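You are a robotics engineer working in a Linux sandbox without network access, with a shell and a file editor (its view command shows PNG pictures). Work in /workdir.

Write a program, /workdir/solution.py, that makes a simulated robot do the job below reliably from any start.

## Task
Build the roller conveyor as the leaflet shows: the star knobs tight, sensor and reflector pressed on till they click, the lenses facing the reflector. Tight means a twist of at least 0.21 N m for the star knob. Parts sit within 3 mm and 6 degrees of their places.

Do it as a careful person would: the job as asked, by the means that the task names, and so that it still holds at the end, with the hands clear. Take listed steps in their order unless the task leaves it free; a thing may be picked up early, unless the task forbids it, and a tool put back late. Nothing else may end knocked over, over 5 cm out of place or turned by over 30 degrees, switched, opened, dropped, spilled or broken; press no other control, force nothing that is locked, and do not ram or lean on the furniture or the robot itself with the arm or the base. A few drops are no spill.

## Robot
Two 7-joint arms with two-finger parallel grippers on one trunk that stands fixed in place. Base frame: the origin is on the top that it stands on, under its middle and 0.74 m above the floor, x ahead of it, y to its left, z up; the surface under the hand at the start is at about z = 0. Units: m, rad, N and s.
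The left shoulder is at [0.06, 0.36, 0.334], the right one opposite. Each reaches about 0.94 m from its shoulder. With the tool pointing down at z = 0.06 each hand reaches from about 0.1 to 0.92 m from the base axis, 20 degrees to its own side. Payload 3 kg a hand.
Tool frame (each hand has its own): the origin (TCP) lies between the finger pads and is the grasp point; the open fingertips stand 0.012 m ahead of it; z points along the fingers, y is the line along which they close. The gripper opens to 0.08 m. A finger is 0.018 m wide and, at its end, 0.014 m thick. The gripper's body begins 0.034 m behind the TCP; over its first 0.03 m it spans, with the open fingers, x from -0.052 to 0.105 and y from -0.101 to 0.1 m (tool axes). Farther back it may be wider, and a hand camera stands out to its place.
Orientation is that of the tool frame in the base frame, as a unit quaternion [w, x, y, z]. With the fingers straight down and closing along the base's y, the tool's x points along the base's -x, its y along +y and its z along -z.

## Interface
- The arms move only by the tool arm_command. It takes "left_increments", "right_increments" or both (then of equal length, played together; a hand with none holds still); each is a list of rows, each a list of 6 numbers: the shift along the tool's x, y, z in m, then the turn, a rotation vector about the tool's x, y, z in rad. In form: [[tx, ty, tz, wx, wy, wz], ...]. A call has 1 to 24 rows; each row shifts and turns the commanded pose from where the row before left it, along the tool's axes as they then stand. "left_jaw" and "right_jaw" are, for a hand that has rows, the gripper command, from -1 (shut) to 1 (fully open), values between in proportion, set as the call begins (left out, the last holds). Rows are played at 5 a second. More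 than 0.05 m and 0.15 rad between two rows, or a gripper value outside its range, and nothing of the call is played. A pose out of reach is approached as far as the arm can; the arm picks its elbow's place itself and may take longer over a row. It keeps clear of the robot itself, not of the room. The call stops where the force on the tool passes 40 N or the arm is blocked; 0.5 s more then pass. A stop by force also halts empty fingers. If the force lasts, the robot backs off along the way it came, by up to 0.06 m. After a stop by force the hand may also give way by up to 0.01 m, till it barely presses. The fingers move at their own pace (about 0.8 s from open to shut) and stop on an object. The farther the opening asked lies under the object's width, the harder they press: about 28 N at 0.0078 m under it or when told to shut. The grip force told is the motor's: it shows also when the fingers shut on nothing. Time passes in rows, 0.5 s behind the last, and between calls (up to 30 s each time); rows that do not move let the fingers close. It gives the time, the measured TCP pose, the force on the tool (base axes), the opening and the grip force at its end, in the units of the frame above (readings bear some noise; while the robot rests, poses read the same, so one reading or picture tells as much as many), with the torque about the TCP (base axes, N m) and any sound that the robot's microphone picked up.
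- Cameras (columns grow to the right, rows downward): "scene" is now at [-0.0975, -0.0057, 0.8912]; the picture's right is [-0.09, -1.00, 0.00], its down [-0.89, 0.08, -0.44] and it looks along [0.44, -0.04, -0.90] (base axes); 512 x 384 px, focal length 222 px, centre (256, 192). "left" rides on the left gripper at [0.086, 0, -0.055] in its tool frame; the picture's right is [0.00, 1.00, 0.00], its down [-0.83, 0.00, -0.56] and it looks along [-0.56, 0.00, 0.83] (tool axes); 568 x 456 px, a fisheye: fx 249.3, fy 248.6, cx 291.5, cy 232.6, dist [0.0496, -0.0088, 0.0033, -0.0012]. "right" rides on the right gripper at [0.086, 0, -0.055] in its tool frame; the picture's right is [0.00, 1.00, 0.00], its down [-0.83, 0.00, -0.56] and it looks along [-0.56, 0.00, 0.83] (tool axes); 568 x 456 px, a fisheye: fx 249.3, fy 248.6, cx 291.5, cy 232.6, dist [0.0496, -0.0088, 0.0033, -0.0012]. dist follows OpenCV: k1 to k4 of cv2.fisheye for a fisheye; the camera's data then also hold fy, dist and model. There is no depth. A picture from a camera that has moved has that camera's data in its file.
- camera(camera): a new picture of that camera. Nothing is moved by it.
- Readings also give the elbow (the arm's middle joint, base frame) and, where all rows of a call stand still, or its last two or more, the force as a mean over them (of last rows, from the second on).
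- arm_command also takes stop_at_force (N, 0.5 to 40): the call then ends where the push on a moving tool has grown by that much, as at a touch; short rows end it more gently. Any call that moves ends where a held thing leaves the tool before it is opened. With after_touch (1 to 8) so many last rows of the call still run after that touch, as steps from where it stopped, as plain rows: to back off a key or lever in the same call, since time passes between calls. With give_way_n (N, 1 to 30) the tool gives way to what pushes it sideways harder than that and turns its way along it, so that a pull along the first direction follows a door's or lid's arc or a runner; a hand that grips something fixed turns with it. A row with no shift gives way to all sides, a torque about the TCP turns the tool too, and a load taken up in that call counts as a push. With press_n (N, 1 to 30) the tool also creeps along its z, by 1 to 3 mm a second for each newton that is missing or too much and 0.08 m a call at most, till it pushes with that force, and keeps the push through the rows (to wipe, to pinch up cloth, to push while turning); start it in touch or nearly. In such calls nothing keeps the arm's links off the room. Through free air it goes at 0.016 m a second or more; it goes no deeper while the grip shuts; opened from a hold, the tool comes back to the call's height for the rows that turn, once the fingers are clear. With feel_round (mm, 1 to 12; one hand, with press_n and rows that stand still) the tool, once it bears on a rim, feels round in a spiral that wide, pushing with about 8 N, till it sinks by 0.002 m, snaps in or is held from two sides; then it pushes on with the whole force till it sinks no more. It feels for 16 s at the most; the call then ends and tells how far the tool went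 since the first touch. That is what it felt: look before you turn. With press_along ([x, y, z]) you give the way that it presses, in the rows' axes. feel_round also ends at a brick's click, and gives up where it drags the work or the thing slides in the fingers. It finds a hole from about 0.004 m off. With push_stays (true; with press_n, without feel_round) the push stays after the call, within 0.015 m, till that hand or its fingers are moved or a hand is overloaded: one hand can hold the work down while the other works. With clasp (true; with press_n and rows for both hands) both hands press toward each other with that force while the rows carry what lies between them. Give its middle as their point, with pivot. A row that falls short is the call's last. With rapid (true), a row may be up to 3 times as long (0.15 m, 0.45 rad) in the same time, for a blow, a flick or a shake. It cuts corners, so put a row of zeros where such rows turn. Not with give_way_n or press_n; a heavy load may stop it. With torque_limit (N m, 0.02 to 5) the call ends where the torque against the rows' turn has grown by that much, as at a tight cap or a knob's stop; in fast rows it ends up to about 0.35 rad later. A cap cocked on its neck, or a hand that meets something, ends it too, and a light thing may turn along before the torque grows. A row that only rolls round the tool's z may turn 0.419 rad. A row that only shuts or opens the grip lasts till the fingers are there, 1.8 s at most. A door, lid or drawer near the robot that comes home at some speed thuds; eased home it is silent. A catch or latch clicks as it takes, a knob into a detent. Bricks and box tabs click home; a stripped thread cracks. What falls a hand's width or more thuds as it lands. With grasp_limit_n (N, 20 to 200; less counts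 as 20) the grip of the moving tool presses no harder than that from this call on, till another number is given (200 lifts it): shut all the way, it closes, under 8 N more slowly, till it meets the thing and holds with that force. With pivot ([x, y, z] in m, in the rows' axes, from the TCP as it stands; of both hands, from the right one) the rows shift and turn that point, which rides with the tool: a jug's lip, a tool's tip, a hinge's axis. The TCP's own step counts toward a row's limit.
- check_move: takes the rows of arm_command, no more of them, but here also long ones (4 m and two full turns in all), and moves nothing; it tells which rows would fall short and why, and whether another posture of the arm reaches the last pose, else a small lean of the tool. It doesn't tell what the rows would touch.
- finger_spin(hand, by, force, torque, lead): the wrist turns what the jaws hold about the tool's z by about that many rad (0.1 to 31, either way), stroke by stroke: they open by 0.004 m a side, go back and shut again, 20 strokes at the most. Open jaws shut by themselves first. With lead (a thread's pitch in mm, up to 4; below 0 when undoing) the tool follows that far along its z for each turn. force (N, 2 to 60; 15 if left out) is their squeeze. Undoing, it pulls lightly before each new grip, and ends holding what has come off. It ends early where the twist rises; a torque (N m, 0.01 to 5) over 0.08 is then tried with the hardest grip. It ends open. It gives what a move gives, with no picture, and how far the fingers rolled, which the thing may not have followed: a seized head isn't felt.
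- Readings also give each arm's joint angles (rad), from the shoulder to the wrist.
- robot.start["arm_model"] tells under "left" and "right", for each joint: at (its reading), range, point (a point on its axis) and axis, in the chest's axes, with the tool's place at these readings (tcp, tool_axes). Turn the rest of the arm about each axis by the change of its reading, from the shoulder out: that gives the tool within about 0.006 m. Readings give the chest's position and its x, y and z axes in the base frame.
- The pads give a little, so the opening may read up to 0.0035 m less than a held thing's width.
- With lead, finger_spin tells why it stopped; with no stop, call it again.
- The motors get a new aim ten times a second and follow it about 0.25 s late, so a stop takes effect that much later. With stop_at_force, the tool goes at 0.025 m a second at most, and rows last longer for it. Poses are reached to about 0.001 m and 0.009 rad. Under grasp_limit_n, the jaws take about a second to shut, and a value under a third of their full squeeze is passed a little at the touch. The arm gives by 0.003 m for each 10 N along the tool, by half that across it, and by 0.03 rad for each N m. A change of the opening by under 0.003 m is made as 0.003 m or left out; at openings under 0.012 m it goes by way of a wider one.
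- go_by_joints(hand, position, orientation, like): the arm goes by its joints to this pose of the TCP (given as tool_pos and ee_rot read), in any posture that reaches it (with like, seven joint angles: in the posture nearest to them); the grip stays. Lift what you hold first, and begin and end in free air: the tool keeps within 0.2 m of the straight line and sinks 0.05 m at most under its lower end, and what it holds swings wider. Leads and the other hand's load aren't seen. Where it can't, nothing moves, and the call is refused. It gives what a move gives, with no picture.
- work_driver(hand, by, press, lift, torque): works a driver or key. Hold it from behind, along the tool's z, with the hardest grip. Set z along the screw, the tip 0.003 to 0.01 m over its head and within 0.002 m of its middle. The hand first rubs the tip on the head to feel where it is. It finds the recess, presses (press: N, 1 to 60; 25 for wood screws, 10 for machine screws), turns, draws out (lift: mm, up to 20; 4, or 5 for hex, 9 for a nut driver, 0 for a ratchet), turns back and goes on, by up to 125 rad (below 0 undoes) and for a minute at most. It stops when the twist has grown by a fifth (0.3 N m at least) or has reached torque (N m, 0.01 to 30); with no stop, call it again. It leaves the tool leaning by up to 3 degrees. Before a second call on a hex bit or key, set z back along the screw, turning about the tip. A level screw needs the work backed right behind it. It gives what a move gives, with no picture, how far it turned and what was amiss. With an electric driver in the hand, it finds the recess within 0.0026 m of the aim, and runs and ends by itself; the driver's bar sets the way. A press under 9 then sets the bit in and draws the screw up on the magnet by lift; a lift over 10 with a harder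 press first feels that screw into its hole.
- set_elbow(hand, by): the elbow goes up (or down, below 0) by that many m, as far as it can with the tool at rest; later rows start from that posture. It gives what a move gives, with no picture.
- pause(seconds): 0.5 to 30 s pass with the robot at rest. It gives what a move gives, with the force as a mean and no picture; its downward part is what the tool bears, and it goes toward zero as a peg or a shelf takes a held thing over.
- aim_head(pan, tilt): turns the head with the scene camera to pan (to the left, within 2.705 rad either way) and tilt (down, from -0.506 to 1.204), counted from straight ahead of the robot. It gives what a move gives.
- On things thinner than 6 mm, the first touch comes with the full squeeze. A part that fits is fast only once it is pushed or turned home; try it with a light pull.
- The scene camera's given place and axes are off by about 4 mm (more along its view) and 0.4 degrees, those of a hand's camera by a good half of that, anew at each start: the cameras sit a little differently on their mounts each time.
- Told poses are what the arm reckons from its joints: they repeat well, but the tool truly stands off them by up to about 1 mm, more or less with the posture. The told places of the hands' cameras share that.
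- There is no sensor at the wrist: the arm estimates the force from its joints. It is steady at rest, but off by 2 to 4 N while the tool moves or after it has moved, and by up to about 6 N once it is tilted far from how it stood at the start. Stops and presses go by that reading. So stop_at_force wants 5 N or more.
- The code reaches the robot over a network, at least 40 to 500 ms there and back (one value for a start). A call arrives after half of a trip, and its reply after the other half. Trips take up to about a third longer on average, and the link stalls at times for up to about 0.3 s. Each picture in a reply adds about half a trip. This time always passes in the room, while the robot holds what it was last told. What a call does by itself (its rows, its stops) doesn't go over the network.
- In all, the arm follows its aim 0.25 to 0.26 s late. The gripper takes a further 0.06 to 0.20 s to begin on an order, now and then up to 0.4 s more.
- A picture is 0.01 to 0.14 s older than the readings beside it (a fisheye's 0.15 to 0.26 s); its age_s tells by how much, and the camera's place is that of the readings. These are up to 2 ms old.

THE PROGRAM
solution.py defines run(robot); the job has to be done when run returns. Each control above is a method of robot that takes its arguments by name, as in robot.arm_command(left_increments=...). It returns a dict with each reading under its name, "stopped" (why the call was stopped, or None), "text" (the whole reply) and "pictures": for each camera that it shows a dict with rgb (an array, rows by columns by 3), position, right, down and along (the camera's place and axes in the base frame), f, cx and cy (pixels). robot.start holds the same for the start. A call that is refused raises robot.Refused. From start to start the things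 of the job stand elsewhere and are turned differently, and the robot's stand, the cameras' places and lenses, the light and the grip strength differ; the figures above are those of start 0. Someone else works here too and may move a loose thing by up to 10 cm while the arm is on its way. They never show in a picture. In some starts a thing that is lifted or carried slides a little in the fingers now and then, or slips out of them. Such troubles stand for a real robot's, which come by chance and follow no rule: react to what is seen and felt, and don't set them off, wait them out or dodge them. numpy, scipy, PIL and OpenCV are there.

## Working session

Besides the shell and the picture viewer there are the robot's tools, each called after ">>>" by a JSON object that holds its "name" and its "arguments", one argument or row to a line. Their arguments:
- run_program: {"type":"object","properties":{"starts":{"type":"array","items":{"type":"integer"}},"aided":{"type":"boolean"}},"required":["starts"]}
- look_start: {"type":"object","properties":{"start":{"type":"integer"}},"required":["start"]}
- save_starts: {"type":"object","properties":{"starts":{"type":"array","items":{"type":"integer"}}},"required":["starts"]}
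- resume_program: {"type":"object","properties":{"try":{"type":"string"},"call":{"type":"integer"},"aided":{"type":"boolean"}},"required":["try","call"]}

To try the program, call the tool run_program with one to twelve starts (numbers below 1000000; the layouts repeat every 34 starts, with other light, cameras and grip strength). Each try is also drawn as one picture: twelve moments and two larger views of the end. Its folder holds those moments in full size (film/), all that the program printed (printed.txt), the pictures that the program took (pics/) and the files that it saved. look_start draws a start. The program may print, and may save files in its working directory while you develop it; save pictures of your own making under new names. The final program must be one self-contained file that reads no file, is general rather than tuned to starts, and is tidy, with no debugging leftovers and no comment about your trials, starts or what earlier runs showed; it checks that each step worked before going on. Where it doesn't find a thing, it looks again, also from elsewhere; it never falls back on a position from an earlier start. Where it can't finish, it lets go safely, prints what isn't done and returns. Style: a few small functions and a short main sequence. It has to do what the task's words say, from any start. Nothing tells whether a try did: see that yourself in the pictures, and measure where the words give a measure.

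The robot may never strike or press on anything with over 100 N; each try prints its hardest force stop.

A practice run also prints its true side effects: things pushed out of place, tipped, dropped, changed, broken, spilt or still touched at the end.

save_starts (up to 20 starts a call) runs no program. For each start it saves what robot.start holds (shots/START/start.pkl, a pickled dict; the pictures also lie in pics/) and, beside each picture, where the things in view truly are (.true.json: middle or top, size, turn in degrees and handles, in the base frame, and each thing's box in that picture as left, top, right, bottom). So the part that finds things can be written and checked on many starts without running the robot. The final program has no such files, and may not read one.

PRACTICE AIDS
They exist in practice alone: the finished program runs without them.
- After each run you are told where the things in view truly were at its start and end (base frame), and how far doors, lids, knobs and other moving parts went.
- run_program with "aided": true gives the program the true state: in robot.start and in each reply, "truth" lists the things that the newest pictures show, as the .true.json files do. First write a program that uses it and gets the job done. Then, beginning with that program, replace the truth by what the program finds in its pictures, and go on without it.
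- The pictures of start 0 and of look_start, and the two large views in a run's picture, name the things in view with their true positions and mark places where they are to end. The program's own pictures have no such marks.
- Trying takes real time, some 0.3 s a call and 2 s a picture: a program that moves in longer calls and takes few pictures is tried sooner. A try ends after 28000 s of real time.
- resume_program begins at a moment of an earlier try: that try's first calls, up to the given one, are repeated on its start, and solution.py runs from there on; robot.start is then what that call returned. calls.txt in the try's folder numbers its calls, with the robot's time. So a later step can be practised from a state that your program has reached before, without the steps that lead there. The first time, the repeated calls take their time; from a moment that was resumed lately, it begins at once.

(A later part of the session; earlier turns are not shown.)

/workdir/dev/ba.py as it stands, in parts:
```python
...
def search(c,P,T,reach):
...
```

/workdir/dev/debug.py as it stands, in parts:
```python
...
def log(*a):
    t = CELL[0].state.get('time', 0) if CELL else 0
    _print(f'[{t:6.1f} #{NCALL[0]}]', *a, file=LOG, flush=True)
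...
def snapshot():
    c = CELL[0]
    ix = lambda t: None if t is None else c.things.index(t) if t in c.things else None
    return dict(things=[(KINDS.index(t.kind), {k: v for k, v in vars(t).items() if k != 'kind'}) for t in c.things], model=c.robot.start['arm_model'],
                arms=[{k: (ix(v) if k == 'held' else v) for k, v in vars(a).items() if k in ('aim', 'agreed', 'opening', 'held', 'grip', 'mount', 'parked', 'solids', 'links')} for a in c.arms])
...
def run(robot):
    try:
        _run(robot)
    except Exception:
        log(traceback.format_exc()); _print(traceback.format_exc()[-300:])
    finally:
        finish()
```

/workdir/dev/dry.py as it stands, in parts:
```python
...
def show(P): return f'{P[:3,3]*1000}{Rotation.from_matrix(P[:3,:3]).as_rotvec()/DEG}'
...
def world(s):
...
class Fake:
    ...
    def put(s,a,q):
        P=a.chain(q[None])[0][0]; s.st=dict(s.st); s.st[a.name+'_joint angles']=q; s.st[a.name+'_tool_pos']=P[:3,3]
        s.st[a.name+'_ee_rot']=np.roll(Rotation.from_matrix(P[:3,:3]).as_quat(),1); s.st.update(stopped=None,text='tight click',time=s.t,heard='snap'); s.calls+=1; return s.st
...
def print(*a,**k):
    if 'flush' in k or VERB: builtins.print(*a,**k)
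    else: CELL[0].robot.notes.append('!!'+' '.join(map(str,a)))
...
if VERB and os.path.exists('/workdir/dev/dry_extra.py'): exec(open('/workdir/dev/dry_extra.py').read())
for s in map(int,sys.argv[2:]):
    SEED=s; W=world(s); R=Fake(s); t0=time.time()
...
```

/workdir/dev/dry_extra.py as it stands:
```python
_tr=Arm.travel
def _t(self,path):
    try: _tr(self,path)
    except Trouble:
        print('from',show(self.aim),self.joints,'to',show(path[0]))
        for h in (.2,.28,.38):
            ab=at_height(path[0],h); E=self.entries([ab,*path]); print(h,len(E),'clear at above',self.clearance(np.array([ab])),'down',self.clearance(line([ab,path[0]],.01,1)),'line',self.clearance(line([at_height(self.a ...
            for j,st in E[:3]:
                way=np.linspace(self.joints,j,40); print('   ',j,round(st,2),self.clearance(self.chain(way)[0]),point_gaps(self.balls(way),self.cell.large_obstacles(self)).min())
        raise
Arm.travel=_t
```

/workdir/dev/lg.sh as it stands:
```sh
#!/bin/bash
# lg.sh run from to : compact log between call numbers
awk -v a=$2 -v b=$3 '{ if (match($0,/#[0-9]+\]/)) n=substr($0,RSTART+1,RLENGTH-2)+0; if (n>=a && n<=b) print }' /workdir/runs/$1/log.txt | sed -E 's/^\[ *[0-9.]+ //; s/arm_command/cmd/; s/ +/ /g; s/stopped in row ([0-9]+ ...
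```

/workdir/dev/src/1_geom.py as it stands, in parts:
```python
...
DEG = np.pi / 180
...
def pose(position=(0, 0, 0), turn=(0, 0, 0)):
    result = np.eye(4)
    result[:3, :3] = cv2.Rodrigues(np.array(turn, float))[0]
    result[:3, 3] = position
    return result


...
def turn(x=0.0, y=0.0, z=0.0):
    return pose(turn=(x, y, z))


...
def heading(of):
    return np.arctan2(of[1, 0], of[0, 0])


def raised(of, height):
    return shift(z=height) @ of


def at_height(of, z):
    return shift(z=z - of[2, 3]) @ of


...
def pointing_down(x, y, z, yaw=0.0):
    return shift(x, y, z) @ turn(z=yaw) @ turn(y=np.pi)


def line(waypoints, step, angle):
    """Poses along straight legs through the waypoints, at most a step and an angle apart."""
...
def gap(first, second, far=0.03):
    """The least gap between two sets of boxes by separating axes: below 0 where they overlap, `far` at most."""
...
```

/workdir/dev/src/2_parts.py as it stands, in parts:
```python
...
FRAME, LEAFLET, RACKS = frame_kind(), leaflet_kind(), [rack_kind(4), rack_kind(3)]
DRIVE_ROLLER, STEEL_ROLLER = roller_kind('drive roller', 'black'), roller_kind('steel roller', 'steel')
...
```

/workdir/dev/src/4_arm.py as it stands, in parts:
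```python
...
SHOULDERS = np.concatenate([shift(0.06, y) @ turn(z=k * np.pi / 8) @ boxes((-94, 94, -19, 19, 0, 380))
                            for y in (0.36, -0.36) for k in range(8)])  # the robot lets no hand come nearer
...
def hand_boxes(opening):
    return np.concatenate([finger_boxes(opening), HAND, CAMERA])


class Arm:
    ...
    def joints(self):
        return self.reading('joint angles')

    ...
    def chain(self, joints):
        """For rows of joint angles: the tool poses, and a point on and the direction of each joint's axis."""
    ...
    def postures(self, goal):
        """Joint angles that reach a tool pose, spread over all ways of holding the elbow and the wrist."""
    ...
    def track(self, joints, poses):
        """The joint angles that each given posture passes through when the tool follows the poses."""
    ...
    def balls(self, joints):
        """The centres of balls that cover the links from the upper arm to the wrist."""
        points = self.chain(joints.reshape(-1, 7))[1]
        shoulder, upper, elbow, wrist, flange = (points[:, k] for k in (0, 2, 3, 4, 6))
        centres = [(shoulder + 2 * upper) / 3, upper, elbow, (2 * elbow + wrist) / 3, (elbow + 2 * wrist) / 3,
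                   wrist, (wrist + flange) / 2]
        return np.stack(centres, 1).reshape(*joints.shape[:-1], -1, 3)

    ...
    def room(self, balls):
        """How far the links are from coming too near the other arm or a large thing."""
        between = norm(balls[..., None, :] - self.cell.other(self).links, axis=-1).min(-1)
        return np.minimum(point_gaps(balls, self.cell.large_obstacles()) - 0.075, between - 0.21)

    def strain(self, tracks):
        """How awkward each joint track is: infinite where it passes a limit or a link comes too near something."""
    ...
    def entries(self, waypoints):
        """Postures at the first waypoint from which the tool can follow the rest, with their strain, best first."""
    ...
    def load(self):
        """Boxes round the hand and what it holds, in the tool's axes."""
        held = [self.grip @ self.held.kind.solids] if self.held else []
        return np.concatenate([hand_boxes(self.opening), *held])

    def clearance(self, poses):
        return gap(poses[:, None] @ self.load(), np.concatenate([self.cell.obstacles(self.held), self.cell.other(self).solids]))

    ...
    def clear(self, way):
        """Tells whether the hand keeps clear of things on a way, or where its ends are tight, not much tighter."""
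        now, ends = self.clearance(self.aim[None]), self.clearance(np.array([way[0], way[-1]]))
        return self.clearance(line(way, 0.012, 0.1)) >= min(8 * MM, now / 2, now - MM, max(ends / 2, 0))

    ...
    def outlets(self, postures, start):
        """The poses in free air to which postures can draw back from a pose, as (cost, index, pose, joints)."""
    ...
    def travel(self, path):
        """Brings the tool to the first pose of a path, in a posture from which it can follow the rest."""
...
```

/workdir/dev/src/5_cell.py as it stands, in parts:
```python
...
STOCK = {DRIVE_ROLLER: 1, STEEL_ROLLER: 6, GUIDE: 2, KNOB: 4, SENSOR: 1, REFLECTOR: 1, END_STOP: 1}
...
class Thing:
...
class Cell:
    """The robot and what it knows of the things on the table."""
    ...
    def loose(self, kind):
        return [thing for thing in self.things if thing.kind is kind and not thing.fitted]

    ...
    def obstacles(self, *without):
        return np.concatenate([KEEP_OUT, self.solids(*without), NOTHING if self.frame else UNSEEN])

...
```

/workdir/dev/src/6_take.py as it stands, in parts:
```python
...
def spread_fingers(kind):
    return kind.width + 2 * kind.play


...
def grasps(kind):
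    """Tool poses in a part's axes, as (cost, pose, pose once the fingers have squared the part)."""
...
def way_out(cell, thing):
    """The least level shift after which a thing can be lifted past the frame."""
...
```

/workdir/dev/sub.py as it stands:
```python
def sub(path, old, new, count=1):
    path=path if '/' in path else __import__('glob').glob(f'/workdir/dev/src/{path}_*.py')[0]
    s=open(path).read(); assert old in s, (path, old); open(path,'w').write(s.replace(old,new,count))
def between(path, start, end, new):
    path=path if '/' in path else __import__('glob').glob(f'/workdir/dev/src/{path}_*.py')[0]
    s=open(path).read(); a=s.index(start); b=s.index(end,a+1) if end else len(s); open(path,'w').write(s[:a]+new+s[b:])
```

```bash
cd /workdir && grep "PRINT" runs/029_start49/log.txt | sed -n 3,4p | cut -c1-100; n=$(grep "PRINT star knob 1" runs/029_start49/log.txt | head -1 | sed -E 's/.*#([0-9]+)\].*/\1/'); dev/lg.sh 029_start49 $((n-24)) $((n+3)) 200 | grep -v " fit "; echo; n=$(grep "PRINT star knob 3" runs/029_start54/log.txt | head -1 | sed -E 's/.*#([0-9]+)\].*/\1/'); dev/lg.sh 029_start54 $((n-12)) $((n+12)) 200 | grep -v " fit "
```

```text
[ 634.9 #317] PRINT star knob 1: the right arm finds no way to [ 0.36 -0.72  0.38]
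[ 648.7 #319] PRINT star knob 1: the right arm finds no way to [ 0.44 -0.35  0.28]
#293] look right 71
#294] cmd right 18 {saf: 8} [483.5 -1.7 81.3] F [ 0. -1.3 4.5] T 0.2 w 0.0196 
#295] cmd right 1 {right_jaw: -0.32500000000000007} [483.6 -1.6 80. ] F [ 0.8 -0.2 0.6] T 0.07 w 0.0264 
#296] cmd right 3  [483.2 -1.8 130.1] F [ 1.4 -1. -0.2] T -0.15 w 0.0264 
#297] look right 72
#297] STEP near side guide
#299] cmd right 24  [254.4 65.3 130.3] F [ 0.2 -0.8 0.5] T -0.14 w 0.0264 
#300] cmd right 4  [244.4 68.3 83.8] F [ 0.4 -0.4 1.3] T 0.08 w 0.0264 
#301] look right 73
#302] cmd right 3  [244.3 69.6 40.8] F [ 1.3 -0.3 1.1] T 0.06 w 0.0264 
#303] look right 74
#304] cmd right 2 {saf: 12} [244.6 68.4 23.1] F [ 0.4 -1.4 0.9] T 0.06 w 0.0264 
#305] cmd right 1 {right_jaw: -1.0} [244.5 68.3 23. ] F [ 0.7 -1.1 1. ] T 0.05 w 0.0198 
#306] cmd right 4  [244.4 68.2 73.1] F [ 0.2 -0.1 -1.1] T -0.19 w 0.0198 
#307] look right 75
#309] cmd right 7  [330. 84.2 127.1] F [ 1.1 -0.8 -0.5] T -0.14 w 0.0198 
#310] look right 76
#311] cmd right 2 {saf: 10} [330.5 82.8 114.9] F [ 1.5 -0.6 -0.4] T -0.05 w 0.0196 
#312] look right 77
#313] cmd right 18 {saf: 8} [330.4 84.6 96.3] F [0.6 1.8 2.2] T -0.13 w 0.0194 STOP14 touch 
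#314] cmd right 2 {press_n: 8, feel_round: 2.5} [331.3 84.2 83.3] F [ 0.1 -2.6 2.6] T 0.11 w 0.0191 STOP2 it sank and bears again, or is held from two sides {the right tool went since the first touch:
#315] cmd right 1 {right_jaw: -0.32500000000000007} [331.2 84.4 83.3] F [ 0.8 -1.4 -0.1] T 0.1 w 0.0273 
#316] cmd right 3  [330.7 84.2 133.4] F [ 0.8 -0.7 -0.7] T -0.28 w 0.0273 
#317] look right 78
#317] STEP star knob 1
#317] PRINT star knob 1: the right arm finds no way to [ 0.36 -0.72 0.38]
#318] cmd right 1 {right_jaw: -0.11750000000000005} [330.6 84.3 133.3] F [ 0.8 -0.7 -0.8] T -0.27 w 0.0352 
#319] cmd right 1  [331. 84.2 149.6] F [ 0.2 -0.4 -1.4] T -0.08 w 0.0352 
#319] PRINT star knob 1: the right arm finds no way to [ 0.44 -0.35 0.28]
#320] cmd right 1 {right_jaw: 0.08000000000000007} [330.9 84.4 149.5] F [ 0.3 -0.4 -1.5] T -0.08 w 0.0431 

#400] look right 77
#400] STEP star knob 3
#402] cmd right 3  [330.7 189.2 200. ] F [ 0.4 0.2 -0.8] T 0.09 w 0.0364 
#403] go_by_joints right 0  [ 328.8 -115.3 199.5] F [ 2.3 -0.1 0.9] T -0.02 w 0.0364 {like: array([ 1.87, -0.81, -1.22, 2.74, -0.94, 1.01, 0.87]), off: 0.07}
#405] cmd right 5  [ 307.3 -163.8 89.6] F [-0.4 -0.1 1.3] T 0.07 w 0.0364 
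#406] look right 78
#407] cmd right 3  [ 307. -164.3 46.6] F [1.3 1.9 2.1] T -0.01 w 0.0364 
#408] look right 79
#409] cmd right 2 {saf: 12} [ 307.9 -164.4 30.1] F [0.4 1.2 1.1] T 0.1 w 0.0364 
#410] cmd right 1 {right_jaw: -1.0} [ 307.9 -164.5 30.2] F [0.4 1.3 1.2] T 0.1 w 0.027 
#411] cmd right 4  [ 297.3 -164.8 55.1] F [0.6 1.5 0.9] T 0.0 w 0.027 {right hand out of reach, approached as far as the arm can: "row 3 (row 3: the arm would meet the robots body; short by 0.025 m an
#412] cmd right 5 {saf: 12} [ 297.4 -164.8 55.1] F [0.7 1.5 1. ] T 0.01 w 0.027 {right hand out of reach, approached as far as the arm can: "row 1 (row 1: the arm would meet the robots body; short by 
#412] PRINT star knob 3: the right hand was held up: it fell short
#413] cmd right 2 {saf: 12} [ 297.4 -164.7 55.1] F [0.7 1.5 0.9] T 0.01 w 0.027 {right hand out of reach, approached as far as the arm can: "row 1 (row 1: the arm would meet the robots body; short by 
#414] cmd right 9 {saf: 12} [ 297.4 -164.8 55.1] F [0.7 1.6 1. ] T 0.0 w 0.027 {right hand out of reach, approached as far as the arm can: "row 1 (row 1: the arm would meet the robots body; short by 0
#415] cmd right 2 {saf: 8} [ 297.6 -164.6 30. ] F [-1.8 -3.5 13.3] T 0.1 w 0.027 STOP2 touch 
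#416] cmd right 1 {right_jaw: -0.12499999999999989} [ 297.6 -164.6 30. ] F [0.3 0.9 1.8] T 0.11 w 0.0349 
#417] cmd right 4  [ 296.7 -164.8 53.2] F [0.7 0.9 0.1] T 0.01 w 0.0349 {right hand out of reach, approached as far as the arm can: "row 1 (row 1: the arm would meet the robots body; short by 0.006 m 
#417] PRINT star knob 3: the right arm finds no way to [ 0.44 -0.35 0.28]
#418] cmd right 1 {right_jaw: 0.07250000000000001} [ 296.8 -164.7 53. ] F [0.8 1. 0.2] T 0.01 w 0.043 
#419] cmd right 1  [ 296.8 -164.7 53. ] F [0.7 1.1 0.2] T 0.0 w 0.043 
#419] PRINT star knob 3: the right arm finds no way to [ 0.35 -0.22 0.28]
#420] cmd right 1 {right_jaw: 0.2749999999999999} [ 296.8 -164.7 53. ] F [0.8 1. 0.3] T 0.0 w 0.051 
#421] cmd right 1  [ 296.8 -164.7 53. ] F [0.8 1.1 0.2] T 0.01 w 0.051 
#421] PRINT star knob 3: the right arm finds no way to [ 0.38 -0.28 0.28]
#422] cmd right 1 {right_jaw: 0.47499999999999987} [ 296.7 -164.7 52.9] F [0.8 1. 0.3] T 0.01 w 0.0589 
#423] cmd right 1  [ 296.8 -164.7 52.9] F [0.9 1.1 0.3] T 0.01 w 0.0589 
#423] PRINT star knob 3: the right arm finds no way to [ 0.44 -0.35 0.28]
#424] cmd right 1 {right_jaw: 0.6725000000000001} [ 296.7 -164.7 52.9] F [0.8 1.1 0.3] T 0.01 w 0.067 
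```

```bash
cd /workdir && grep "find \(steel\|drive\)" runs/029_start102/log.txt | head -4 | cut -c1-420; ls runs/029_start49; sed -n 1,3p runs/029_start49/calls.txt | cut -c1-200; sed -n 316,319p runs/029_start49/calls.txt | cut -c1-300; grep -n "go_by_joints" runs/029_start49/log.txt | tail -1 | cut -c1-250
```

```text
[  57.1 #44] find drive roller [0, 1, 5, 6] ['[453.07 283.11  18.97][ -0.1    0.07 118.26]']
[  57.1 #44] find steel roller [0, 1, 5, 6] ['[ 434.98 -381.5    17.34][-0.27  0.28 89.32]', '[ 481.27 -381.42   17.86][-0.22  0.22 89.13]', '[492.8  304.58  19.19][ -0.04   0.02 118.1 ]', '[ 525.16 -377.62   19.85][ 0.01 -0.01 88.94]', '[411.76 262.97  17.71][  0.24  -0.12 117.55]', '[533.4  326.82  19.06][  0.06  -0.05 118.54]']
[ 417.5 #289] find steel roller [60, 61, 62, 63] ['[ 525.67 -378.94   18.08][-0.12  0.11 89.54]', '[ 481.22 -380.38   16.72][-0.26  0.26 88.63]']
calls.txt
film
film.png
log.txt
pics
printed.txt
shots.pkl
snaps.pkl
solution.py
state.pkl
1 1.5 s arm_command
2 5.1 s arm_command
3 5.5 s check_move
316 634.9 s arm_command
317 635.4 s camera
318 647.6 s arm_command
319 648.7 s arm_command
357:[ 569.1 #278] go_by_joints right 0 {} [234.2  72.2 200.4] F [ 2.1 -0.8  0.4] T -0.07 w 0.0275  {'like': array([ 0.7 , -0.04,  0.48,  2.49,  0.04,  0.68, -3.45]), 'off': 0.02}
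```

```bash
cd /workdir && PYTHONPATH=dev python3 - <<'E'
from sub import *
sub('dev/debug.py',"model=c.robot.start['arm_model'],","model=c.robot.start['arm_model'], state={k: v for k, v in c.state.items() if k.startswith(('left_', 'right_')) },")
E
cat > dev/redo.py <<'E'
"""exec me: offline cell from a run's snapshot. cell = redo(run, call)"""
import sys; sys.argv=['x','-']
exec(open('/workdir/dev/dry.py').read().split('for s in map(int')[0])
P=builtins.print
np.set_printoptions(precision=2,suppress=True,linewidth=200)
KINDS=[FRAME,LEAFLET,*RACKS,*STOCK]
def redo(run,call,seed=None,since=None):
    global W
    snaps=pickle.load(open(f'/workdir/runs/{run}/snaps.pkl','rb')); s=snaps[max(k for k in snaps if k<=call)]
    n=int(run.split('start')[1])%34; W=world(n); R=Fake(n); R.start['arm_model']=s['model']; c=Cell(R)
    for k,v in s['things']:
        t=Thing(KINDS[k],v['pose']); vars(t).update(v); c.things.append(t)
    c.frame,c.leaflet=[next(t for t in c.things if t.kind is k) for k in (FRAME,LEAFLET)]
    for a,v in zip(c.arms,s['arms']):
        vars(a).update(v); a.held=None if v['held'] is None else c.things[v['held']]
    if 'state' in s: R.st.update(s['state']); c.state=R.st
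    else:
        for i,a in enumerate(c.arms):
            if a.parked: c.state=R.put(a,a.entries([a.aim])[0][0] if a.entries([a.aim]) else a.postures(a.aim)[0])
            elif seed is not None:
                aims=[snaps[k]['arms'][i]['aim'] for k in sorted(snaps) if since<k<=call]
                c.state=R.put(a,a.track(np.array([seed],float),line(aims,.02,.1))[0,-1])
    for a in c.arms: a.aim=a.pose
    return c
E
cat > /tmp/p.py <<'E'
exec(open('/workdir/dev/redo.py').read())
c=redo('029_start49',318,[0.7,-0.04,0.48,2.49,0.04,0.68,-3.45],278); a=c.arms[1]
P(a.joints,a.low,a.high,show(a.pose),'clear',a.clearance(a.aim[None]),'room',a.room(a.balls(a.joints)))
P('outlets',[(round(o[0],2),o[2][:3,3]) for o in a.outlets(a.joints[None],a.aim)])
for h in (.2,.28): 
    g=at_height(a.aim,h); P(h,a.clearance(g[None]),a.clear([a.aim,g]),a.strain(a.track(a.joints[None],line([a.aim,g],.025,.15))),a.track(a.joints[None],line([a.aim,g],.025,.15))[0,-1])
goal=pointing_down(0.36,-0.72,0.38,-0.7)
P(len(a.entries([goal])))
try: a.travel([goal]); P('ok')
except Trouble as e: P(e)
c=redo('029_start102',160); a=c.arms[1]
for t in c.loose(STEEL_ROLLER):
    P(show(t.pose),[(o.kind.name,round(gap(o.solids,t.solids)*1000,1)) for o in c.things if gap(o.solids,t.solids)<.029 and o is not t])
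    P(sorted((round(1000*gap(t.pose@g@hand_boxes(spread_fingers(t.kind)),c.obstacles(t)),1) for _,g,_ in grasps(t.kind)),reverse=True)[:8], way_out(c,t)[:3,3])
E
OMP_NUM_THREADS=1 python3 /tmp/p.py | sed 's/np.float64//g'
```

```text
[ 0.59  0.26  0.42  2.36 -0.18  0.5  -3.58] [-2.86 -1.73 -2.86  0.1  -2.86 -0.58 -3.65] [2.86 1.73 2.86 3.04 2.86 3.12 2.08] [330.7  84.2 133.4][-125.75 -126.47   -4.1 ] clear 0.03 room [0.06 0.16 0.15 0.12 0.16 0.17 0.11]
outlets []
0.2 0.03 True [inf] [ 0.55  0.1   0.47  2.35 -0.05  0.65 -3.67]
0.28 0.03 True [inf] [ 0.54 -0.05  0.48  2.28  0.05  0.86 -3.74]
45
the right arm finds no way to [ 0.36 -0.72  0.38]
[407.69 -79.38  51.18][ 0.11 -0.13 -0.17] [('frame', (-9.8)), ('steel roller', (23.2))]
[(5.4), (5.4), (5.4), (5.4), (5.4), (5.4), (5.3), (5.3)] [0. 0. 0.]
[ 481.27 -381.42   17.86][-0.22  0.22 89.13] [('rack', (-5.5)), ('steel roller', (18.6))]
[(0.9), (0.9), (0.8), (0.8), (0.8), (0.8), (0.7), (0.7)] [0. 0. 0.]
[ 525.16 -377.62   19.85][ 0.01 -0.01 88.94] [('leaflet', (28.8)), ('rack', (-3.8)), ('steel roller', (18.6))]
[(0.9), (0.9), (0.9), (0.9), (0.9), (0.9), (0.9), (0.9)] [0. 0. 0.]
```

```bash
cd /workdir && grep -h "#411\]" runs/029_start54/log.txt | cut -c150-700; cat > /tmp/p.py <<'E'
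exec(open('/workdir/dev/redo.py').read())
for call in (406,410,412):
    c=redo('029_start54',call,[1.87, -0.81, -1.22, 2.74, -0.94, 1.01, 0.87],403); a=c.arms[1]
    P(a.joints,show(a.pose),heading(a.pose@turn(y=np.pi))/DEG,'room',a.room(a.balls(a.joints)))
P(a.chain(a.joints[None])[1][0])
P('cam',(a.pose@a.mount)[:3,3])
E
OMP_NUM_THREADS=1 python3 /tmp/p.py | sed 's/np.float64//g'; grep -h "robot's body\|robot.s body" runs/02[3-9]*/log.txt | grep -v "^\[.*check" | cut -c1-60 | wc -l;  grep -l "robot.s body" runs/02[3-9]*/log.txt; grep -h "check.*robot.s body" runs/02[6-9]*/log.txt | cut -c1-90 | sort -k4 -u | head -20
```

```text
n': "row 3 (row 3: the arm would meet the robot's body; short by 0.025 m and 0.0 rad)"}
[ 1.87 -0.81 -1.22  2.74 -0.94  1.    0.87] [ 329.07 -115.03  199.92][-48.65 173.25  -0.09] 31.370730184120536 room [0.04 0.14 0.14 0.09 0.07 0.13 0.16]
[ 2.33 -0.68 -2.05  2.77 -1.55  0.6   1.16] [ 307.34 -164.43   29.88][  48.95 -172.86    0.35] 31.623442024953807 room [0.03 0.13 0.14 0.08 0.08 0.1  0.03]
[ 2.21 -0.6  -1.9   2.84 -1.43  0.57  1.1 ] [ 297.3 -164.8   55.1][  49.08 -172.94    0.18] 31.686270492800762 room [0.04 0.14 0.15 0.07 0.06 0.1  0.05]
[[ 0.06 -0.36  0.33]
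 [ 0.06 -0.36  0.33]
 [ 0.17 -0.5   0.6 ]
 [ 0.24 -0.47  0.58]
 [ 0.31 -0.25  0.26]
 [ 0.31 -0.25  0.26]
 [ 0.3  -0.16  0.16]]
cam [ 0.22 -0.21  0.11]
11
runs/023_start7/log.txt
runs/025_start23/log.txt
runs/025_start30/log.txt
runs/026_start34/log.txt
runs/026_start35/log.txt
runs/026_start36/log.txt
runs/026_start45/log.txt
runs/029_start102/log.txt
runs/029_start48/log.txt
runs/029_start50/log.txt
runs/029_start51/log.txt
runs/029_start52/log.txt
runs/029_start54/log.txt
runs/029_start56/log.txt
[1750.7 #783] check [ 303.87 -259.98   92.02][161.54  78.59  -0.26]  row 1, 2, 3, 4 (row 1
[1746.0 #779] check [ 303.87 -259.98   92.02][161.54  78.59  -0.26]  row 2, 3, 4 (row 2: t
[1752.8 #786] check [ 303.87 -259.98   92.02][161.54  78.59  -0.26]  row 4, 5, 6 (row 4: t
[1295.9 #600] check [ 315.27 -275.39   88.34][155.53  90.52  -0.02]  row 2, 3, 4 (row 2: t
[1302.6 #607] check [ 315.27 -275.39   88.34][155.53  90.52  -0.02]  row 4, 5, 6 (row 4: t
[1057.3 #587] check [245.45 379.03  22.59][-79.92 161.25  -0.02]  row 3 (row 3: the arm wo
[1406.9 #709] check [255.22 557.07  72.57][-44.53 174.4    0.  ]  row 1 (row 1: the arm wo
[ 943.2 #465] check [179.54 306.97  29.11][-149.67   54.23   51.5 ]  row 3, 4 (row 3: the 
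[ 409.8 #247] check [291.93 184.56  81.44][ 130.14 -124.35    0.09]  row 1, 2, 3, 4 (row 1
[ 407.8 #245] check [291.93 184.56  81.44][ 130.14 -124.35    0.09]  row 2, 3, 4 (row 2: t
[ 414.0 #252] check [291.93 184.56  81.44][ 130.14 -124.35    0.09]  row 4, 5, 6 (row 4: t
[ 427.4 #248] check [313.51 236.1   81.62][-145.43  106.03   -0.07]  row 1, 2, 3, 4 (row 1
[ 422.3 #244] check [313.51 236.1   81.62][-145.43  106.03   -0.07]  row 2, 3, 4 (row 2: t
[ 429.9 #251] check [313.51 236.1   81.62][-145.43  106.03   -0.07]  row 4, 5, 6 (row 4: t
[ 688.0 #443] check [313.84 236.55  80.04][-145.67  105.52   -0.06]  row 1, 2, 3, 4 (row 1
[ 684.4 #439] check [313.84 236.55  80.04][-145.67  105.52   -0.06]  row 2, 3, 4 (row 2: t
[ 690.0 #446] check [313.84 236.55  80.04][-145.67  105.52   -0.06]  row 4, 5, 6 (row 4: t
[ 629.3 #401] check [327.89 323.06  81.08][-173.5    47.89    0.01]  row 1, 2, 3, 4 (row 1
[ 635.2 #408] check [327.89 323.06  81.08][-173.5    47.89    0.01]  row 3, 4, 5, 6 (row 3
[ 886.8 #443] check [334.08 384.66  89.02][115.44 138.05  -0.03]  row 1, 2, 3, 4 (row 1: t
```

View /workdir/runs/029_start54/film.png

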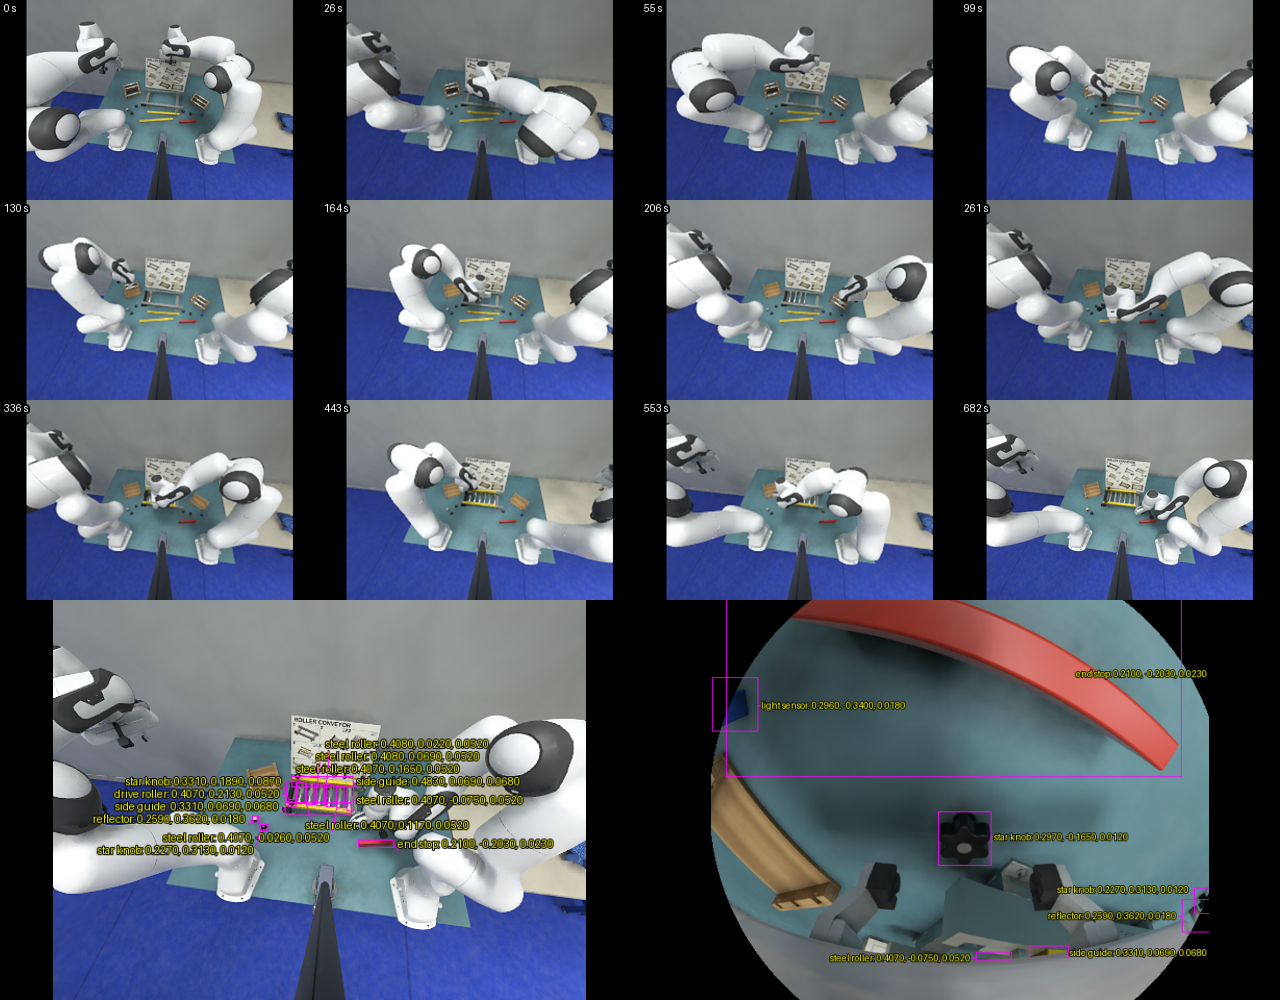

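```bash
cd /workdir && grep -h "robot.s body" runs/02[3-9]*/log.txt | grep -v "check" | grep -o "arm_command [a-z]*\|q': array([^)]*)\|the arm is blocked[^;]*" | paste -sd' ' | cut -c1-600; cat > /tmp/p.py <<'E'
exec(open('/workdir/dev/redo.py').read())
import re,glob
def d(a,q):
    _,p,ax=a.chain(np.atleast_2d(np.array(q,float))); p,ax=p[0],ax[0]
    return np.array([min(norm(p[5]+s*.085*ax[5]-p[1]-t*ax[1]) for t in (-.075,0,.075)) for s in (1,-1)])*1000
for call in (406,409,410,412):
    c=redo('029_start54',call,[1.87, -0.81, -1.22, 2.74, -0.94, 1.01, 0.87],403); a=c.arms[1]
    P(a.joints,d(a,a.joints))
# last swing before a refusal 'body'
for f in sorted(glob.glob('runs/02[69]*/log.txt')):
    q=None; seen=set()
    for l in open(f):
        if 'go_by_joints' in l and 'like' in l:
            side=l.split('go_by_joints ')[1].split()[0]; q=eval(re.search(r'array\((\[[^\]]*\])',l).group(1))
        elif 'arm_command' in l: q=None
        elif 'check' in l and "robot's body" in l and q:
            m=re.search(r'check \[([^\]]*)\]\[([^\]]*)\]',l); T=pose(np.array(m.group(1).split(),float)/1000,np.array(m.group(2).split(),float)*DEG)
            a=c.arms[side=='right']; tr=a.track(np.array([q]),line([a.chain(np.array([q]))[0][0],T,raised(T,-.06)],.02,.1))[0]
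            ds=np.array([d(a,x) for x in tr]); k=ds.min(1).argmin()
            if tuple(q) not in seen: P(f[5:16],side[0],tr[k],ds.min(0),'hand',round(gap(T@hand_boxes(.04),SHOULDERS,.1)*1000))
            seen.add(tuple(q)); q=None
E
OMP_NUM_THREADS=1 python3 /tmp/p.py | sed 's/np.float64//g' | head -50
```

```text
arm_command left arm_command left arm_command left q': array([ 1.78, -0.46, -1.49,  2.89, -1.04,  0.54, -0.82]) arm_command right arm_command right arm_command right arm_command right arm_command right arm_command right
[ 1.87 -0.81 -1.22  2.74 -0.94  1.    0.87] [193.56 303.63]
[ 2.25 -0.64 -1.96  2.8  -1.47  0.59  1.11] [148.16 301.06]
[ 2.33 -0.68 -2.05  2.77 -1.55  0.6   1.16] [162.12 314.05]
[ 2.21 -0.6  -1.9   2.84 -1.43  0.57  1.1 ] [135.34 287.68]
026_start34 l [ 1.68 -0.52 -1.61  2.96 -1.3   0.54 -3.09] [243.04 101.59] hand 82
026_start34 l [ 1.63 -1.03 -1.68  2.94 -1.56  1.02 -3.01] [251.24 103.18] hand 82
026_start34 l [ 1.68 -0.51 -1.61  2.96 -1.3   0.54 -3.09] [242.96 101.59] hand 82
026_start34 l [ 1.63 -1.03 -1.68  2.94 -1.56  1.02 -3.01] [251.24 103.17] hand 82
026_start34 r [ 1.43 -0.84 -1.6   2.99 -1.46  0.85 -2.97] [ 90.97 234.88] hand 89
026_start34 r [ 1.43 -0.85 -1.6   2.99 -1.47  0.86 -2.97] [ 90.97 234.96] hand 89
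026_start34 r [ 1.43 -0.84 -1.6   2.99 -1.46  0.84 -2.97] [ 90.97 233.99] hand 89
026_start34 r [ 1.42 -1.09 -1.65  2.98 -1.56  1.08 -2.96] [ 91.48 236.38] hand 89
026_start34 r [ 1.46 -1.02 -1.61  3.   -1.52  1.03 -2.75] [ 86.96 230.13] hand 100
026_start34 r [ 1.46 -1.02 -1.61  3.   -1.52  1.02 -2.75] [ 86.95 230.11] hand 100
026_start34 r [ 1.46 -1.03 -1.61  3.   -1.53  1.04 -2.75] [ 86.97 230.18] hand 100
026_start34 r [ 1.46 -1.03 -1.61  3.   -1.53  1.03 -2.75] [ 86.97 230.16] hand 100
026_start35 l [ 1.61 -0.67 -1.66  2.87 -1.18  0.7  -3.34] [266.65 128.86] hand 100
026_start36 l [ 1.14 -0.68 -1.55  2.94 -1.31  0.71 -0.63] [244.88 106.32] hand 91
026_start45 l [ 1.07 -1.1  -1.61  2.97 -1.52  1.1  -0.51] [240.25  94.5 ] hand 74
029_start10 l [ 1.63 -1.02 -1.69  2.94 -1.56  1.01 -3.  ] [251.89 103.78] hand 97
029_start10 l [ 1.69 -0.49 -1.63  2.96 -1.29  0.52 -3.08] [243.42 101.87] hand 97
029_start10 l [ 1.69 -0.5  -1.63  2.96 -1.3   0.52 -3.08] [243.74 101.87] hand 97
029_start10 l [ 1.63 -1.02 -1.69  2.94 -1.56  1.01 -3.  ] [251.81 103.76] hand 97
029_start48 l [ 1.28 -0.88 -1.65  2.97 -1.51  0.87 -2.62] [239.94  94.03] hand 100
029_start48 l [ 1.28 -0.87 -1.56  2.98 -1.43  0.88 -2.61] [235.95  93.44] hand 100
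029_start48 l [ 1.28 -0.87 -1.65  2.97 -1.51  0.87 -2.62] [239.91  94.02] hand 100
029_start48 l [ 1.27 -0.88 -1.56  2.98 -1.43  0.89 -2.62] [234.96  93.16] hand 100
029_start50 l [ 1.37 -0.64 -1.64  2.93 -1.36  0.65 -2.92] [253.47 107.48] hand 100
029_start50 l [ 1.37 -0.66 -1.65  2.93 -1.37  0.67 -3.44] [252.55 107.55] hand 84
029_start50 l [ 1.34 -0.9  -1.59  2.92 -1.42  0.91 -3.4 ] [253.17 107.45] hand 84
029_start50 l [ 1.37 -0.65 -1.65  2.93 -1.37  0.67 -3.44] [253.91 107.54] hand 84
029_start50 l [ 1.37 -0.64 -1.65  2.93 -1.36  0.66 -3.44] [249.64 107.5 ] hand 84
029_start51 l [ 1.91 -0.59 -1.65  2.93 -1.34  0.61 -3.14] [253.5  108.15] hand 96
029_start51 l [ 1.91 -0.6  -1.65  2.93 -1.34  0.61 -3.14] [253.77 108.18] hand 96
029_start51 l [ 1.91 -0.57 -1.65  2.93 -1.33  0.59 -3.14] [252.99 108.1 ] hand 96
029_start51 l [ 1.91 -0.54 -1.65  2.93 -1.3   0.56 -3.16] [246.83 108.01] hand 96
029_start52 l [ 0.26 -0.85 -1.48  2.98 -1.34  0.87  0.56] [228.33  96.19] hand 58
029_start56 r [-0.06  0.7   1.27  2.05 -0.81  1.02 -1.4 ] [395.84 502.51] hand 10
```

```bash
cd /workdir && n=$(grep "PRINT star knob 3" runs/029_start48/log.txt | head -1 | sed -E 's/.*#([0-9]+)\].*/\1/'); dev/lg.sh 029_start48 $((n-7)) $((n+1)) 170;  n=$(grep "PRINT star knob 3" runs/029_start48/log.txt | sed -n 2p | sed -E 's/.*#([0-9]+)\].*/\1/'); dev/lg.sh 029_start48 $((n-7)) $((n+3)) 170 | grep -v "find [^s]\|find s[ie]"; grep "find star" runs/029_start48/log.txt | cut -c1-200 | sed -n 2,4p
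```

```text
#425] look left 81
#425] fit star knob [81] [ 0.4 0.36 -0.01][-0. -0. 0.01] 0.45 ERR [ 0.5 -0.8 0.5] yaw 0.1 tilt 0.3/1
#425] fit star knob [81] [ 0.22 0.11 -0.4 ][-0.18 -0.17 -0.11] 0.47 ERR [ 0.4 -1.1 0.1] yaw -0.0 tilt 0.4/1
#425] fit frame [81] [-0.18 0.4 -0.24][ 0.08 0.05 -0.09] 0.62 
#426] cmd left 2 {saf: 10} [483.4 -50.8 121.9] F [ 1.2 0.3 -0.2] T 0.0 w 0.0272 
#427] look left 82
#427] fit star knob [82] [ 0.07 0.1 -0. ][-0. -0. 0.01] 0.47 ERR [ 0.5 -0.5 0.4] yaw 0.1 tilt 0.2/1
#427] fit star knob [82] [-0.02 -0.08 -0.23][-0.15 -0.1 -0.01] 0.48 ERR [ 0.4 -0.7 0.2] yaw 0.1 tilt 0.2/1
#427] fit frame [82] [ 0.21 0.62 -0.13][-0.01 0.07 -0.02] 0.68 
#428] cmd left 9 {saf: 8} [483.2 -50.8 113.5] F [ 0.9 0.3 -0.4] T 0.15 w 0.0272 STOP8 touch 
#429] cmd left 2 {press_n: 8, feel_round: 2.5} [483. -50.9 113. ] F [ 6.9 -10.4 5.2] T 0.06 w 0.0272 {the left tool went since the first touch: [-0.0001, 0.0001, -0.0005]
#430] cmd left 2  [479.9 -45.5 125.8] F [ 0.7 -1.4 -1.3] T 0.09 w 0.0 STOP2 the held thing left the tool {q: array([ 0.81, 0.41, -0.05, 2.09, 0.02, 0.65, 0.76])}
#431] cmd left 2 {saf: 12} [483.6 -50.8 131. ] F [ 2.1 0.7 -0.4] T -0.01 w 0.0 
#432] look left 83
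#432] PRINT star knob 3: the star knob is not in the fingers
#433] cmd left 1  [483.4 -51.3 149.7] F [ 1.3 0.6 -0.1] T -0.04 w 0.0 
#471] look left 93
#471] fit star knob [93] [-0.13 -0.24 0.01][ 0. -0. 0.02] 0.27 ERR [ 0.6 -0.3 -0.3] yaw -9.4 tilt 0.1/0
#471] fit star knob [93] [0.9 0.71 1.59][0.2 0.03 0.15] 0.37 ERR [1.6 0.7 1.3] yaw -9.2 tilt 0.3/0
#473] cmd left 7  [359.1 128.8 200.5] F [ 1.8 0.5 -2. ] T 0.0 w 0.0294 
#474] go_by_joints left 0  [483.2 -51.5 199.9] F [ 1.2 0.6 -1.2] T 0.05 w 0.0294 {like: array([0.77, 0.29, 0. , 2.05, 0. , 0.8 , 0.77]), off: 0.02}
#476] cmd left 3  [482.7 -51.4 124.9] F [-1. -0.1 0.1] T 0.05 w 0.0294 
#477] look left 94
#477] fit star knob [94] [-0.43 0.01 0.01][-0. -0. 0.06] 0.27 ERR [ 0.1 -0.2 -0.1] yaw -10.0 tilt 0.1/0
#477] fit star knob [94] [0.48 0.62 1.21][0.31 0.01 0.12] 0.35 ERR [1. 0.4 1.1] yaw -10.0 tilt 0.4/0
#477] fit frame [94] [ 0.29 0.93 -0.05][ 0.05 0.08 -0.15] 0.66 
#478] cmd left 2 {saf: 10} [483.3 -50.5 116.6] F [ 2.2 -1.1 2.1] T 0.02 w 0.0294 STOP2 touch 
#478] PRINT star knob 3: the left hand was held up: STOP2 touch; the commanded pose now lies on the rows line, as far along as the tool got
#479] cmd left 1 {saf: 12} [482.7 -50.3 156.3] F [0.7 0.6 0.5] T -0.14 w 0.0294 
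#481] cmd left 3  [483.5 -50.4 200.4] F [ 1.6 1.3 -0.8] T -0.1 w 0.0294 
[ 706.3 #451] find star knob [84, 85, 86, 87] ['[327.46 322.71  11.73][ 0.04 -0.03 29.61]']
[ 807.8 #510] find star knob [95, 96, 97, 98] ['[379.28 509.95  12.32][ -0.    -0.06 129.59]']
[ 988.7 #613] find star knob [108, 109, 110, 111] []
```

```bash
cd /workdir && n=$(grep "passed its limit" runs/029_start55/log.txt | head -1 | sed -E 's/.*#([0-9]+)\].*/\1/'); dev/lg.sh 029_start55 $((n-12)) $((n+3)) 170; grep -B7 -A1 "REFUSED" runs/029_start55/log.txt | cut -c1-220 | tail -9; echo;  n=$(grep "passed its limit" runs/029_start53/log.txt | head -1 | sed -E 's/.*#([0-9]+)\].*/\1/'); dev/lg.sh 029_start53 $((n-4)) $((n+3)) 170
```

```text
#362] cmd right 4  [270.6 216.3 75.3] F [ 0.6 1.1 -1.2] T -0.05 w 0.0288 
#363] look right 82
#363] fit star knob [82] [-0.53 0.13 0.01][ 0. -0. 0.11] 0.31 ERR [ 0.1 0.3 -0.7] yaw -8.0 tilt 0.1/0
#363] fit star knob [82] [ 0.92 -0.04 1.15][-0.02 -0.09 0.07] 0.37 ERR [1.6 0.1 0.4] yaw -8.1 tilt 0.1/0
#365] cmd right 5  [271. 215.4 200.1] F [-0.6 1.5 -0.8] T 0.23 w 0.0288 
#366] go_by_joints right 0  [330.7 189.5 200.2] F [-0.4 0.4 -0.6] T -0.06 w 0.0288 {like: array([ 1.3 , 0.35, -0.2 , 1.96, 0.09, 0.84, 1.06]), off: 0.03}
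#368] cmd right 3  [330.5 188.9 127.4] F [ 1.8 -0.8 -0.1] T 0.01 w 0.0288 
#369] look right 83
#369] fit star knob [83] [ 0.14 -0.01 0. ][ 0. -0. 0.04] 0.35 ERR [ 1.1 0.2 -0.6] yaw -8.1 tilt 0.2/0
#369] fit star knob [83] [ 0.55 -0. 0.34][ 0.14 -0.07 0.11] 0.36 ERR [ 1.5 0.2 -0.3] yaw -8.0 tilt 0.2/0
#369] fit frame [83] [ 0.07 -0.41 0.27][0.14 0.15 0.06] 0.65 
#370] cmd right 2 {saf: 10} [330.6 188.8 115.8] F [ 1.2 -0.1 0.6] T 0.13 w 0.0288 
#371] look right 84
#371] fit star knob [84] [-0. -0.06 0. ][ 0. -0. 0.08] 0.36 ERR [ 1. 0.3 -0.2] yaw -7.9 tilt 0.1/0
#371] fit star knob [84] [ 0.61 -0.05 0.46][ 0.14 -0.06 0.23] 0.37 ERR [1.6 0.3 0.3] yaw -7.7 tilt 0.2/0
#371] fit frame [84] [ 0.53 -0.27 0.35][-0.01 0.15 0.05] 0.75 
#372] cmd right 10 {saf: 8} [329.6 189.1 107.1] F [1.6 0.7 1.5] T 0.29 w 0.0286 STOP7 touch 
#373] cmd right 2 {press_n: 8, feel_round: 2.5} [329.7 188.9 106.1] F [5.4 9.5 2.4] T 0.15 w 0.0274 {the right tool went since the first touch: [-0.0002, -0.0002, -0.0011
#374] cmd right 2  [329. 189.3 107.5] F [-3.3 -7.5 13. ] T -0.04 w 0.0274 STOP2 the force on the tool passed its limit at 44 N (the readings are from after the stop) {q: 
#374] PRINT star knob 2: the right hand was held up: STOP2 the force on the tool passed its limit at 44 N (the readings are from after the stop)
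#375] cmd right 1 {saf: 12} [329. 189.3 107.6] F [ 1.1 1.5 -1.4] T 0.02 w 0.0274 STOP1 touch 
#376] cmd right 3 {saf: 8} [329. 189.3 107.6] F [ 0.8 1.1 -0.8] T 0.03 w 0.0274 STOP1 touch 
#377] cmd right 1 {right_jaw: -0.11499999999999999} [329. 189.3 107.5] F [ 0.9 0.8 -1.4] T 0.02 w 0.0354 
[ 724.8 #411] arm_command left 2 {} [329.9 188.5 127.3] F [ 0.4 -1.5  0.1] T -0.08 w 0.0356  
[ 724.8 #412] look left 93
[ 724.8 #412]    fit star knob [93] [ 0.03 -0.18  0.27][-0.24 -0.48  0.47] 0.48 ERR [-1.3  0.7 -1.2] yaw 1.2 tilt 2.5/0
[ 724.8 #412]    fit star knob [92, 93] [ 0.26 -0.23  0.13][-0.4  -0.79 -0.15] 0.57 ERR [-1.   0.5 -1. ] yaw 1.1 tilt 1.9/0
[ 726.9 #413] arm_command left 2 {'stop_at_force': 12} [330.2 188.9 101.9] F [ 0.4 -1.9 -0.4] T -0.13 w 0.0356  
[ 728.1 #414] arm_command left 1 {'left_jaw': -1.0} [330.1 189.  101.9] F [ 0.3 -1.  -0.6] T -0.14 w 0.0276  
[ 729.2 #415] arm_command left 1 {'left_jaw': 0.0} [330.1 189.  101.8] F [ 0.5 -1.8 -0.5] T -0.14 w 0.0396  
[ 729.2 #416] REFUSED arm_command was refused: row 1 steps farther than a row can; nothing moved [] []
[ 729.2 #416] PRINT star knob 2: arm_command was refused: row 1 steps farther than a row can; nothing moved

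#57] cmd left 13  [390.6 212.9 81.4] F [-0.2 1.9 -1.5] T 0.18 w 0.0241 
#58] look left 14
#58] fit drive roller [14] [-0.02 -0.04 0.01][-0. 0. 0.07] 0.62 ERR [-0.6 -0.1 -0.7] yaw 0.0 tilt 0.5/0
#58] fit drive roller [14] [-0.17 -0.03 0.59][ 0. -0.29 0.07] 0.64 ERR [-0.7 -0.1 -0.1] yaw 0.0 tilt 0.3/0
#58] fit frame [14] [-0.24 -0.35 0.35][ 0.04 -0.08 -0.1 ] 0.71 
#59] cmd left 2 {saf: 10} [390.6 212.7 69.1] F [-0.2 0.8 -0.3] T 0.28 w 0.0241 
#60] look left 15
#60] fit drive roller [15] [-0.04 -0. 0.02][-0. 0.01 0.01] 0.64 ERR [-0.6 -0.3 -1.8] yaw 0.1 tilt 0.2/1
#60] fit drive roller [15] [-0.29 0.03 0.74][ 0.01 -0.26 0.03] 0.68 ERR [-0.8 -0.2 -1.1] yaw 0.1 tilt 0.3/1
#60] fit frame [15] [ 0.06 -0.34 0.18][-0.01 -0.15 0.01] 0.71 
#61] cmd left 10 {saf: 8} [390.5 213. 55. ] F [-0.7 0.5 0.4] T 0.14 w 0.0241 STOP10 the force on the tool passed its limit at 40 N (the readings are from after the stop) 
#62] cmd left 1 {left_jaw: -0.22499999999999998} [390.7 212.9 54.9] F [0.9 0.5 0.7] T 0.15 w 0.0311 
#63] cmd left 3  [390.6 213. 104.6] F [1.8 1.4 0.2] T -0.08 w 0.0311 
#64] look left 16
#64] fit drive roller [16] [-0.95 -0.26 0.01][-0. 0.03 0.04] 0.91 ERR [-1.1 -0. -1.1] yaw 0.1 tilt 0.0/0
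#64] fit drive roller [16] [ 0.63 -0.01 -0.43][0.5 0.36 0.04] 0.89 ERR [-0. -0. -1.4] yaw 0.1 tilt 0.7/0
#64] STEP steel roller 1
```

```bash
cd /workdir && cat > /tmp/p.py <<'E'
import re,glob,pickle,numpy as np
rows=[]
for f in sorted(glob.glob('runs/029_start*/log.txt')):
    L=open(f).read().split('\n'); step=''; S=pickle.load(open(f.replace('log.txt','snaps.pkl'),'rb'))
    for i,l in enumerate(L):
        if 'STEP' in l: step=l.split('STEP')[1]
        if 'knob' in step and 'feel_round' in l:
            p=L[i-1]; n=int(re.search(r'#(\d+)\]',p).group(1)); side=int('right' in p.split('{')[0])
            z=float(re.search(r'\} \[([^\]]*)\] F',p).group(1).split()[2]); g=S[n]['arms'][side]['grip']
            fz=[v['pose'][2,3] for k,v in S[n]['things'] if k==0][0]*1000
            went=eval(re.search(r"touch': (\[[^\]]*\])",l).group(1)); F=np.array(re.search(r'F \[([^\]]*)\]',l).group(1).split(),float)
            t=float(l[1:7])-float(p[1:7])
            rows.append((went[2]*1000,f"{f[14:17]} h{z-g[2,3]*1000-fz-27.5:.1f} went{went[2]*1000:.1f} xy{np.hypot(*went[:2])*1000:.1f} F{np.hypot(*F[:2]):.0f} {t:.0f}s {'sank' if 'sank' in l else 'NO'}"))
r=[x[1] for x in sorted(rows)]
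for k in range(0,len(r),3): print(' | '.join(r[k:k+3]))
E
python3 /tmp/p.py; grep -h "#429\]" runs/029_start48/log.txt | cut -c100-600
```

```text
55/ h9.9 went-3.1 xy2.3 F0 8s sank | 53/ h9.5 went-2.9 xy2.1 F2 8s sank | 50/ h8.5 went-2.7 xy1.9 F0 6s sank
74/ h10.9 went-2.7 xy2.1 F2 7s sank | 52/ h11.1 went-2.6 xy2.4 F1 7s sank | 54/ h8.9 went-2.6 xy2.0 F2 6s sank
56/ h7.7 went-2.5 xy1.7 F1 6s sank | 55/ h9.5 went-2.3 xy0.7 F1 5s sank | 52/ h11.2 went-1.8 xy1.4 F2 7s sank
55/ h6.6 went-1.1 xy0.3 F11 17s NO | 48/ h5.8 went-0.5 xy0.1 F12 17s NO | 74/ h5.0 went-0.4 xy0.1 F3 14s sank
53/ h5.6 went-0.3 xy0.5 F5 17s NO | 47/ h5.2 went-0.1 xy0.1 F1 14s sank | 51/ h5.4 went-0.1 xy0.1 F1 13s sank
54/ h8.0 went-0.1 xy0.1 F2 11s sank | 56/ h5.1 went-0.1 xy0.2 F2 6s sank | 56/ h6.5 went-0.1 xy0.0 F1 5s sank
74/ h4.7 went-0.1 xy0.1 F2 5s sank | 47/ h5.4 went0.0 xy0.0 F2 6s sank | 47/ h6.4 went0.0 xy0.1 F1 4s sank
48/ h5.3 went0.0 xy0.0 F2 4s sank | 48/ h5.6 went0.0 xy0.0 F2 5s sank | 48/ h6.0 went0.0 xy0.1 F0 4s sank
50/ h5.2 went0.0 xy0.0 F1 5s sank | 50/ h5.9 went0.0 xy0.0 F1 5s sank | 50/ h6.5 went0.0 xy0.1 F0 4s sank
51/ h5.8 went0.0 xy0.0 F2 6s sank | 51/ h5.9 went0.0 xy0.0 F2 5s sank | 51/ h6.5 went0.0 xy0.0 F1 6s sank
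52/ h5.9 went0.0 xy0.0 F1 6s sank | 52/ h6.0 went0.0 xy0.0 F3 6s sank | 53/ h5.6 went0.0 xy0.0 F3 5s sank
53/ h6.0 went0.0 xy0.0 F2 12s sank | 53/ h6.3 went0.0 xy0.0 F2 5s sank | 55/ h9.2 went0.0 xy0.0 F1 5s sank
56/ h5.8 went0.0 xy0.0 F2 4s sank | 74/ h5.2 went0.0 xy0.0 F0 5s sank | 47/ h5.5 went0.1 xy0.3 F0 7s sank
.4   5.2] T 0.06 w 0.0272  {'the left tool went since the first touch': [-0.0001, 0.0001, -0.0005]}
```

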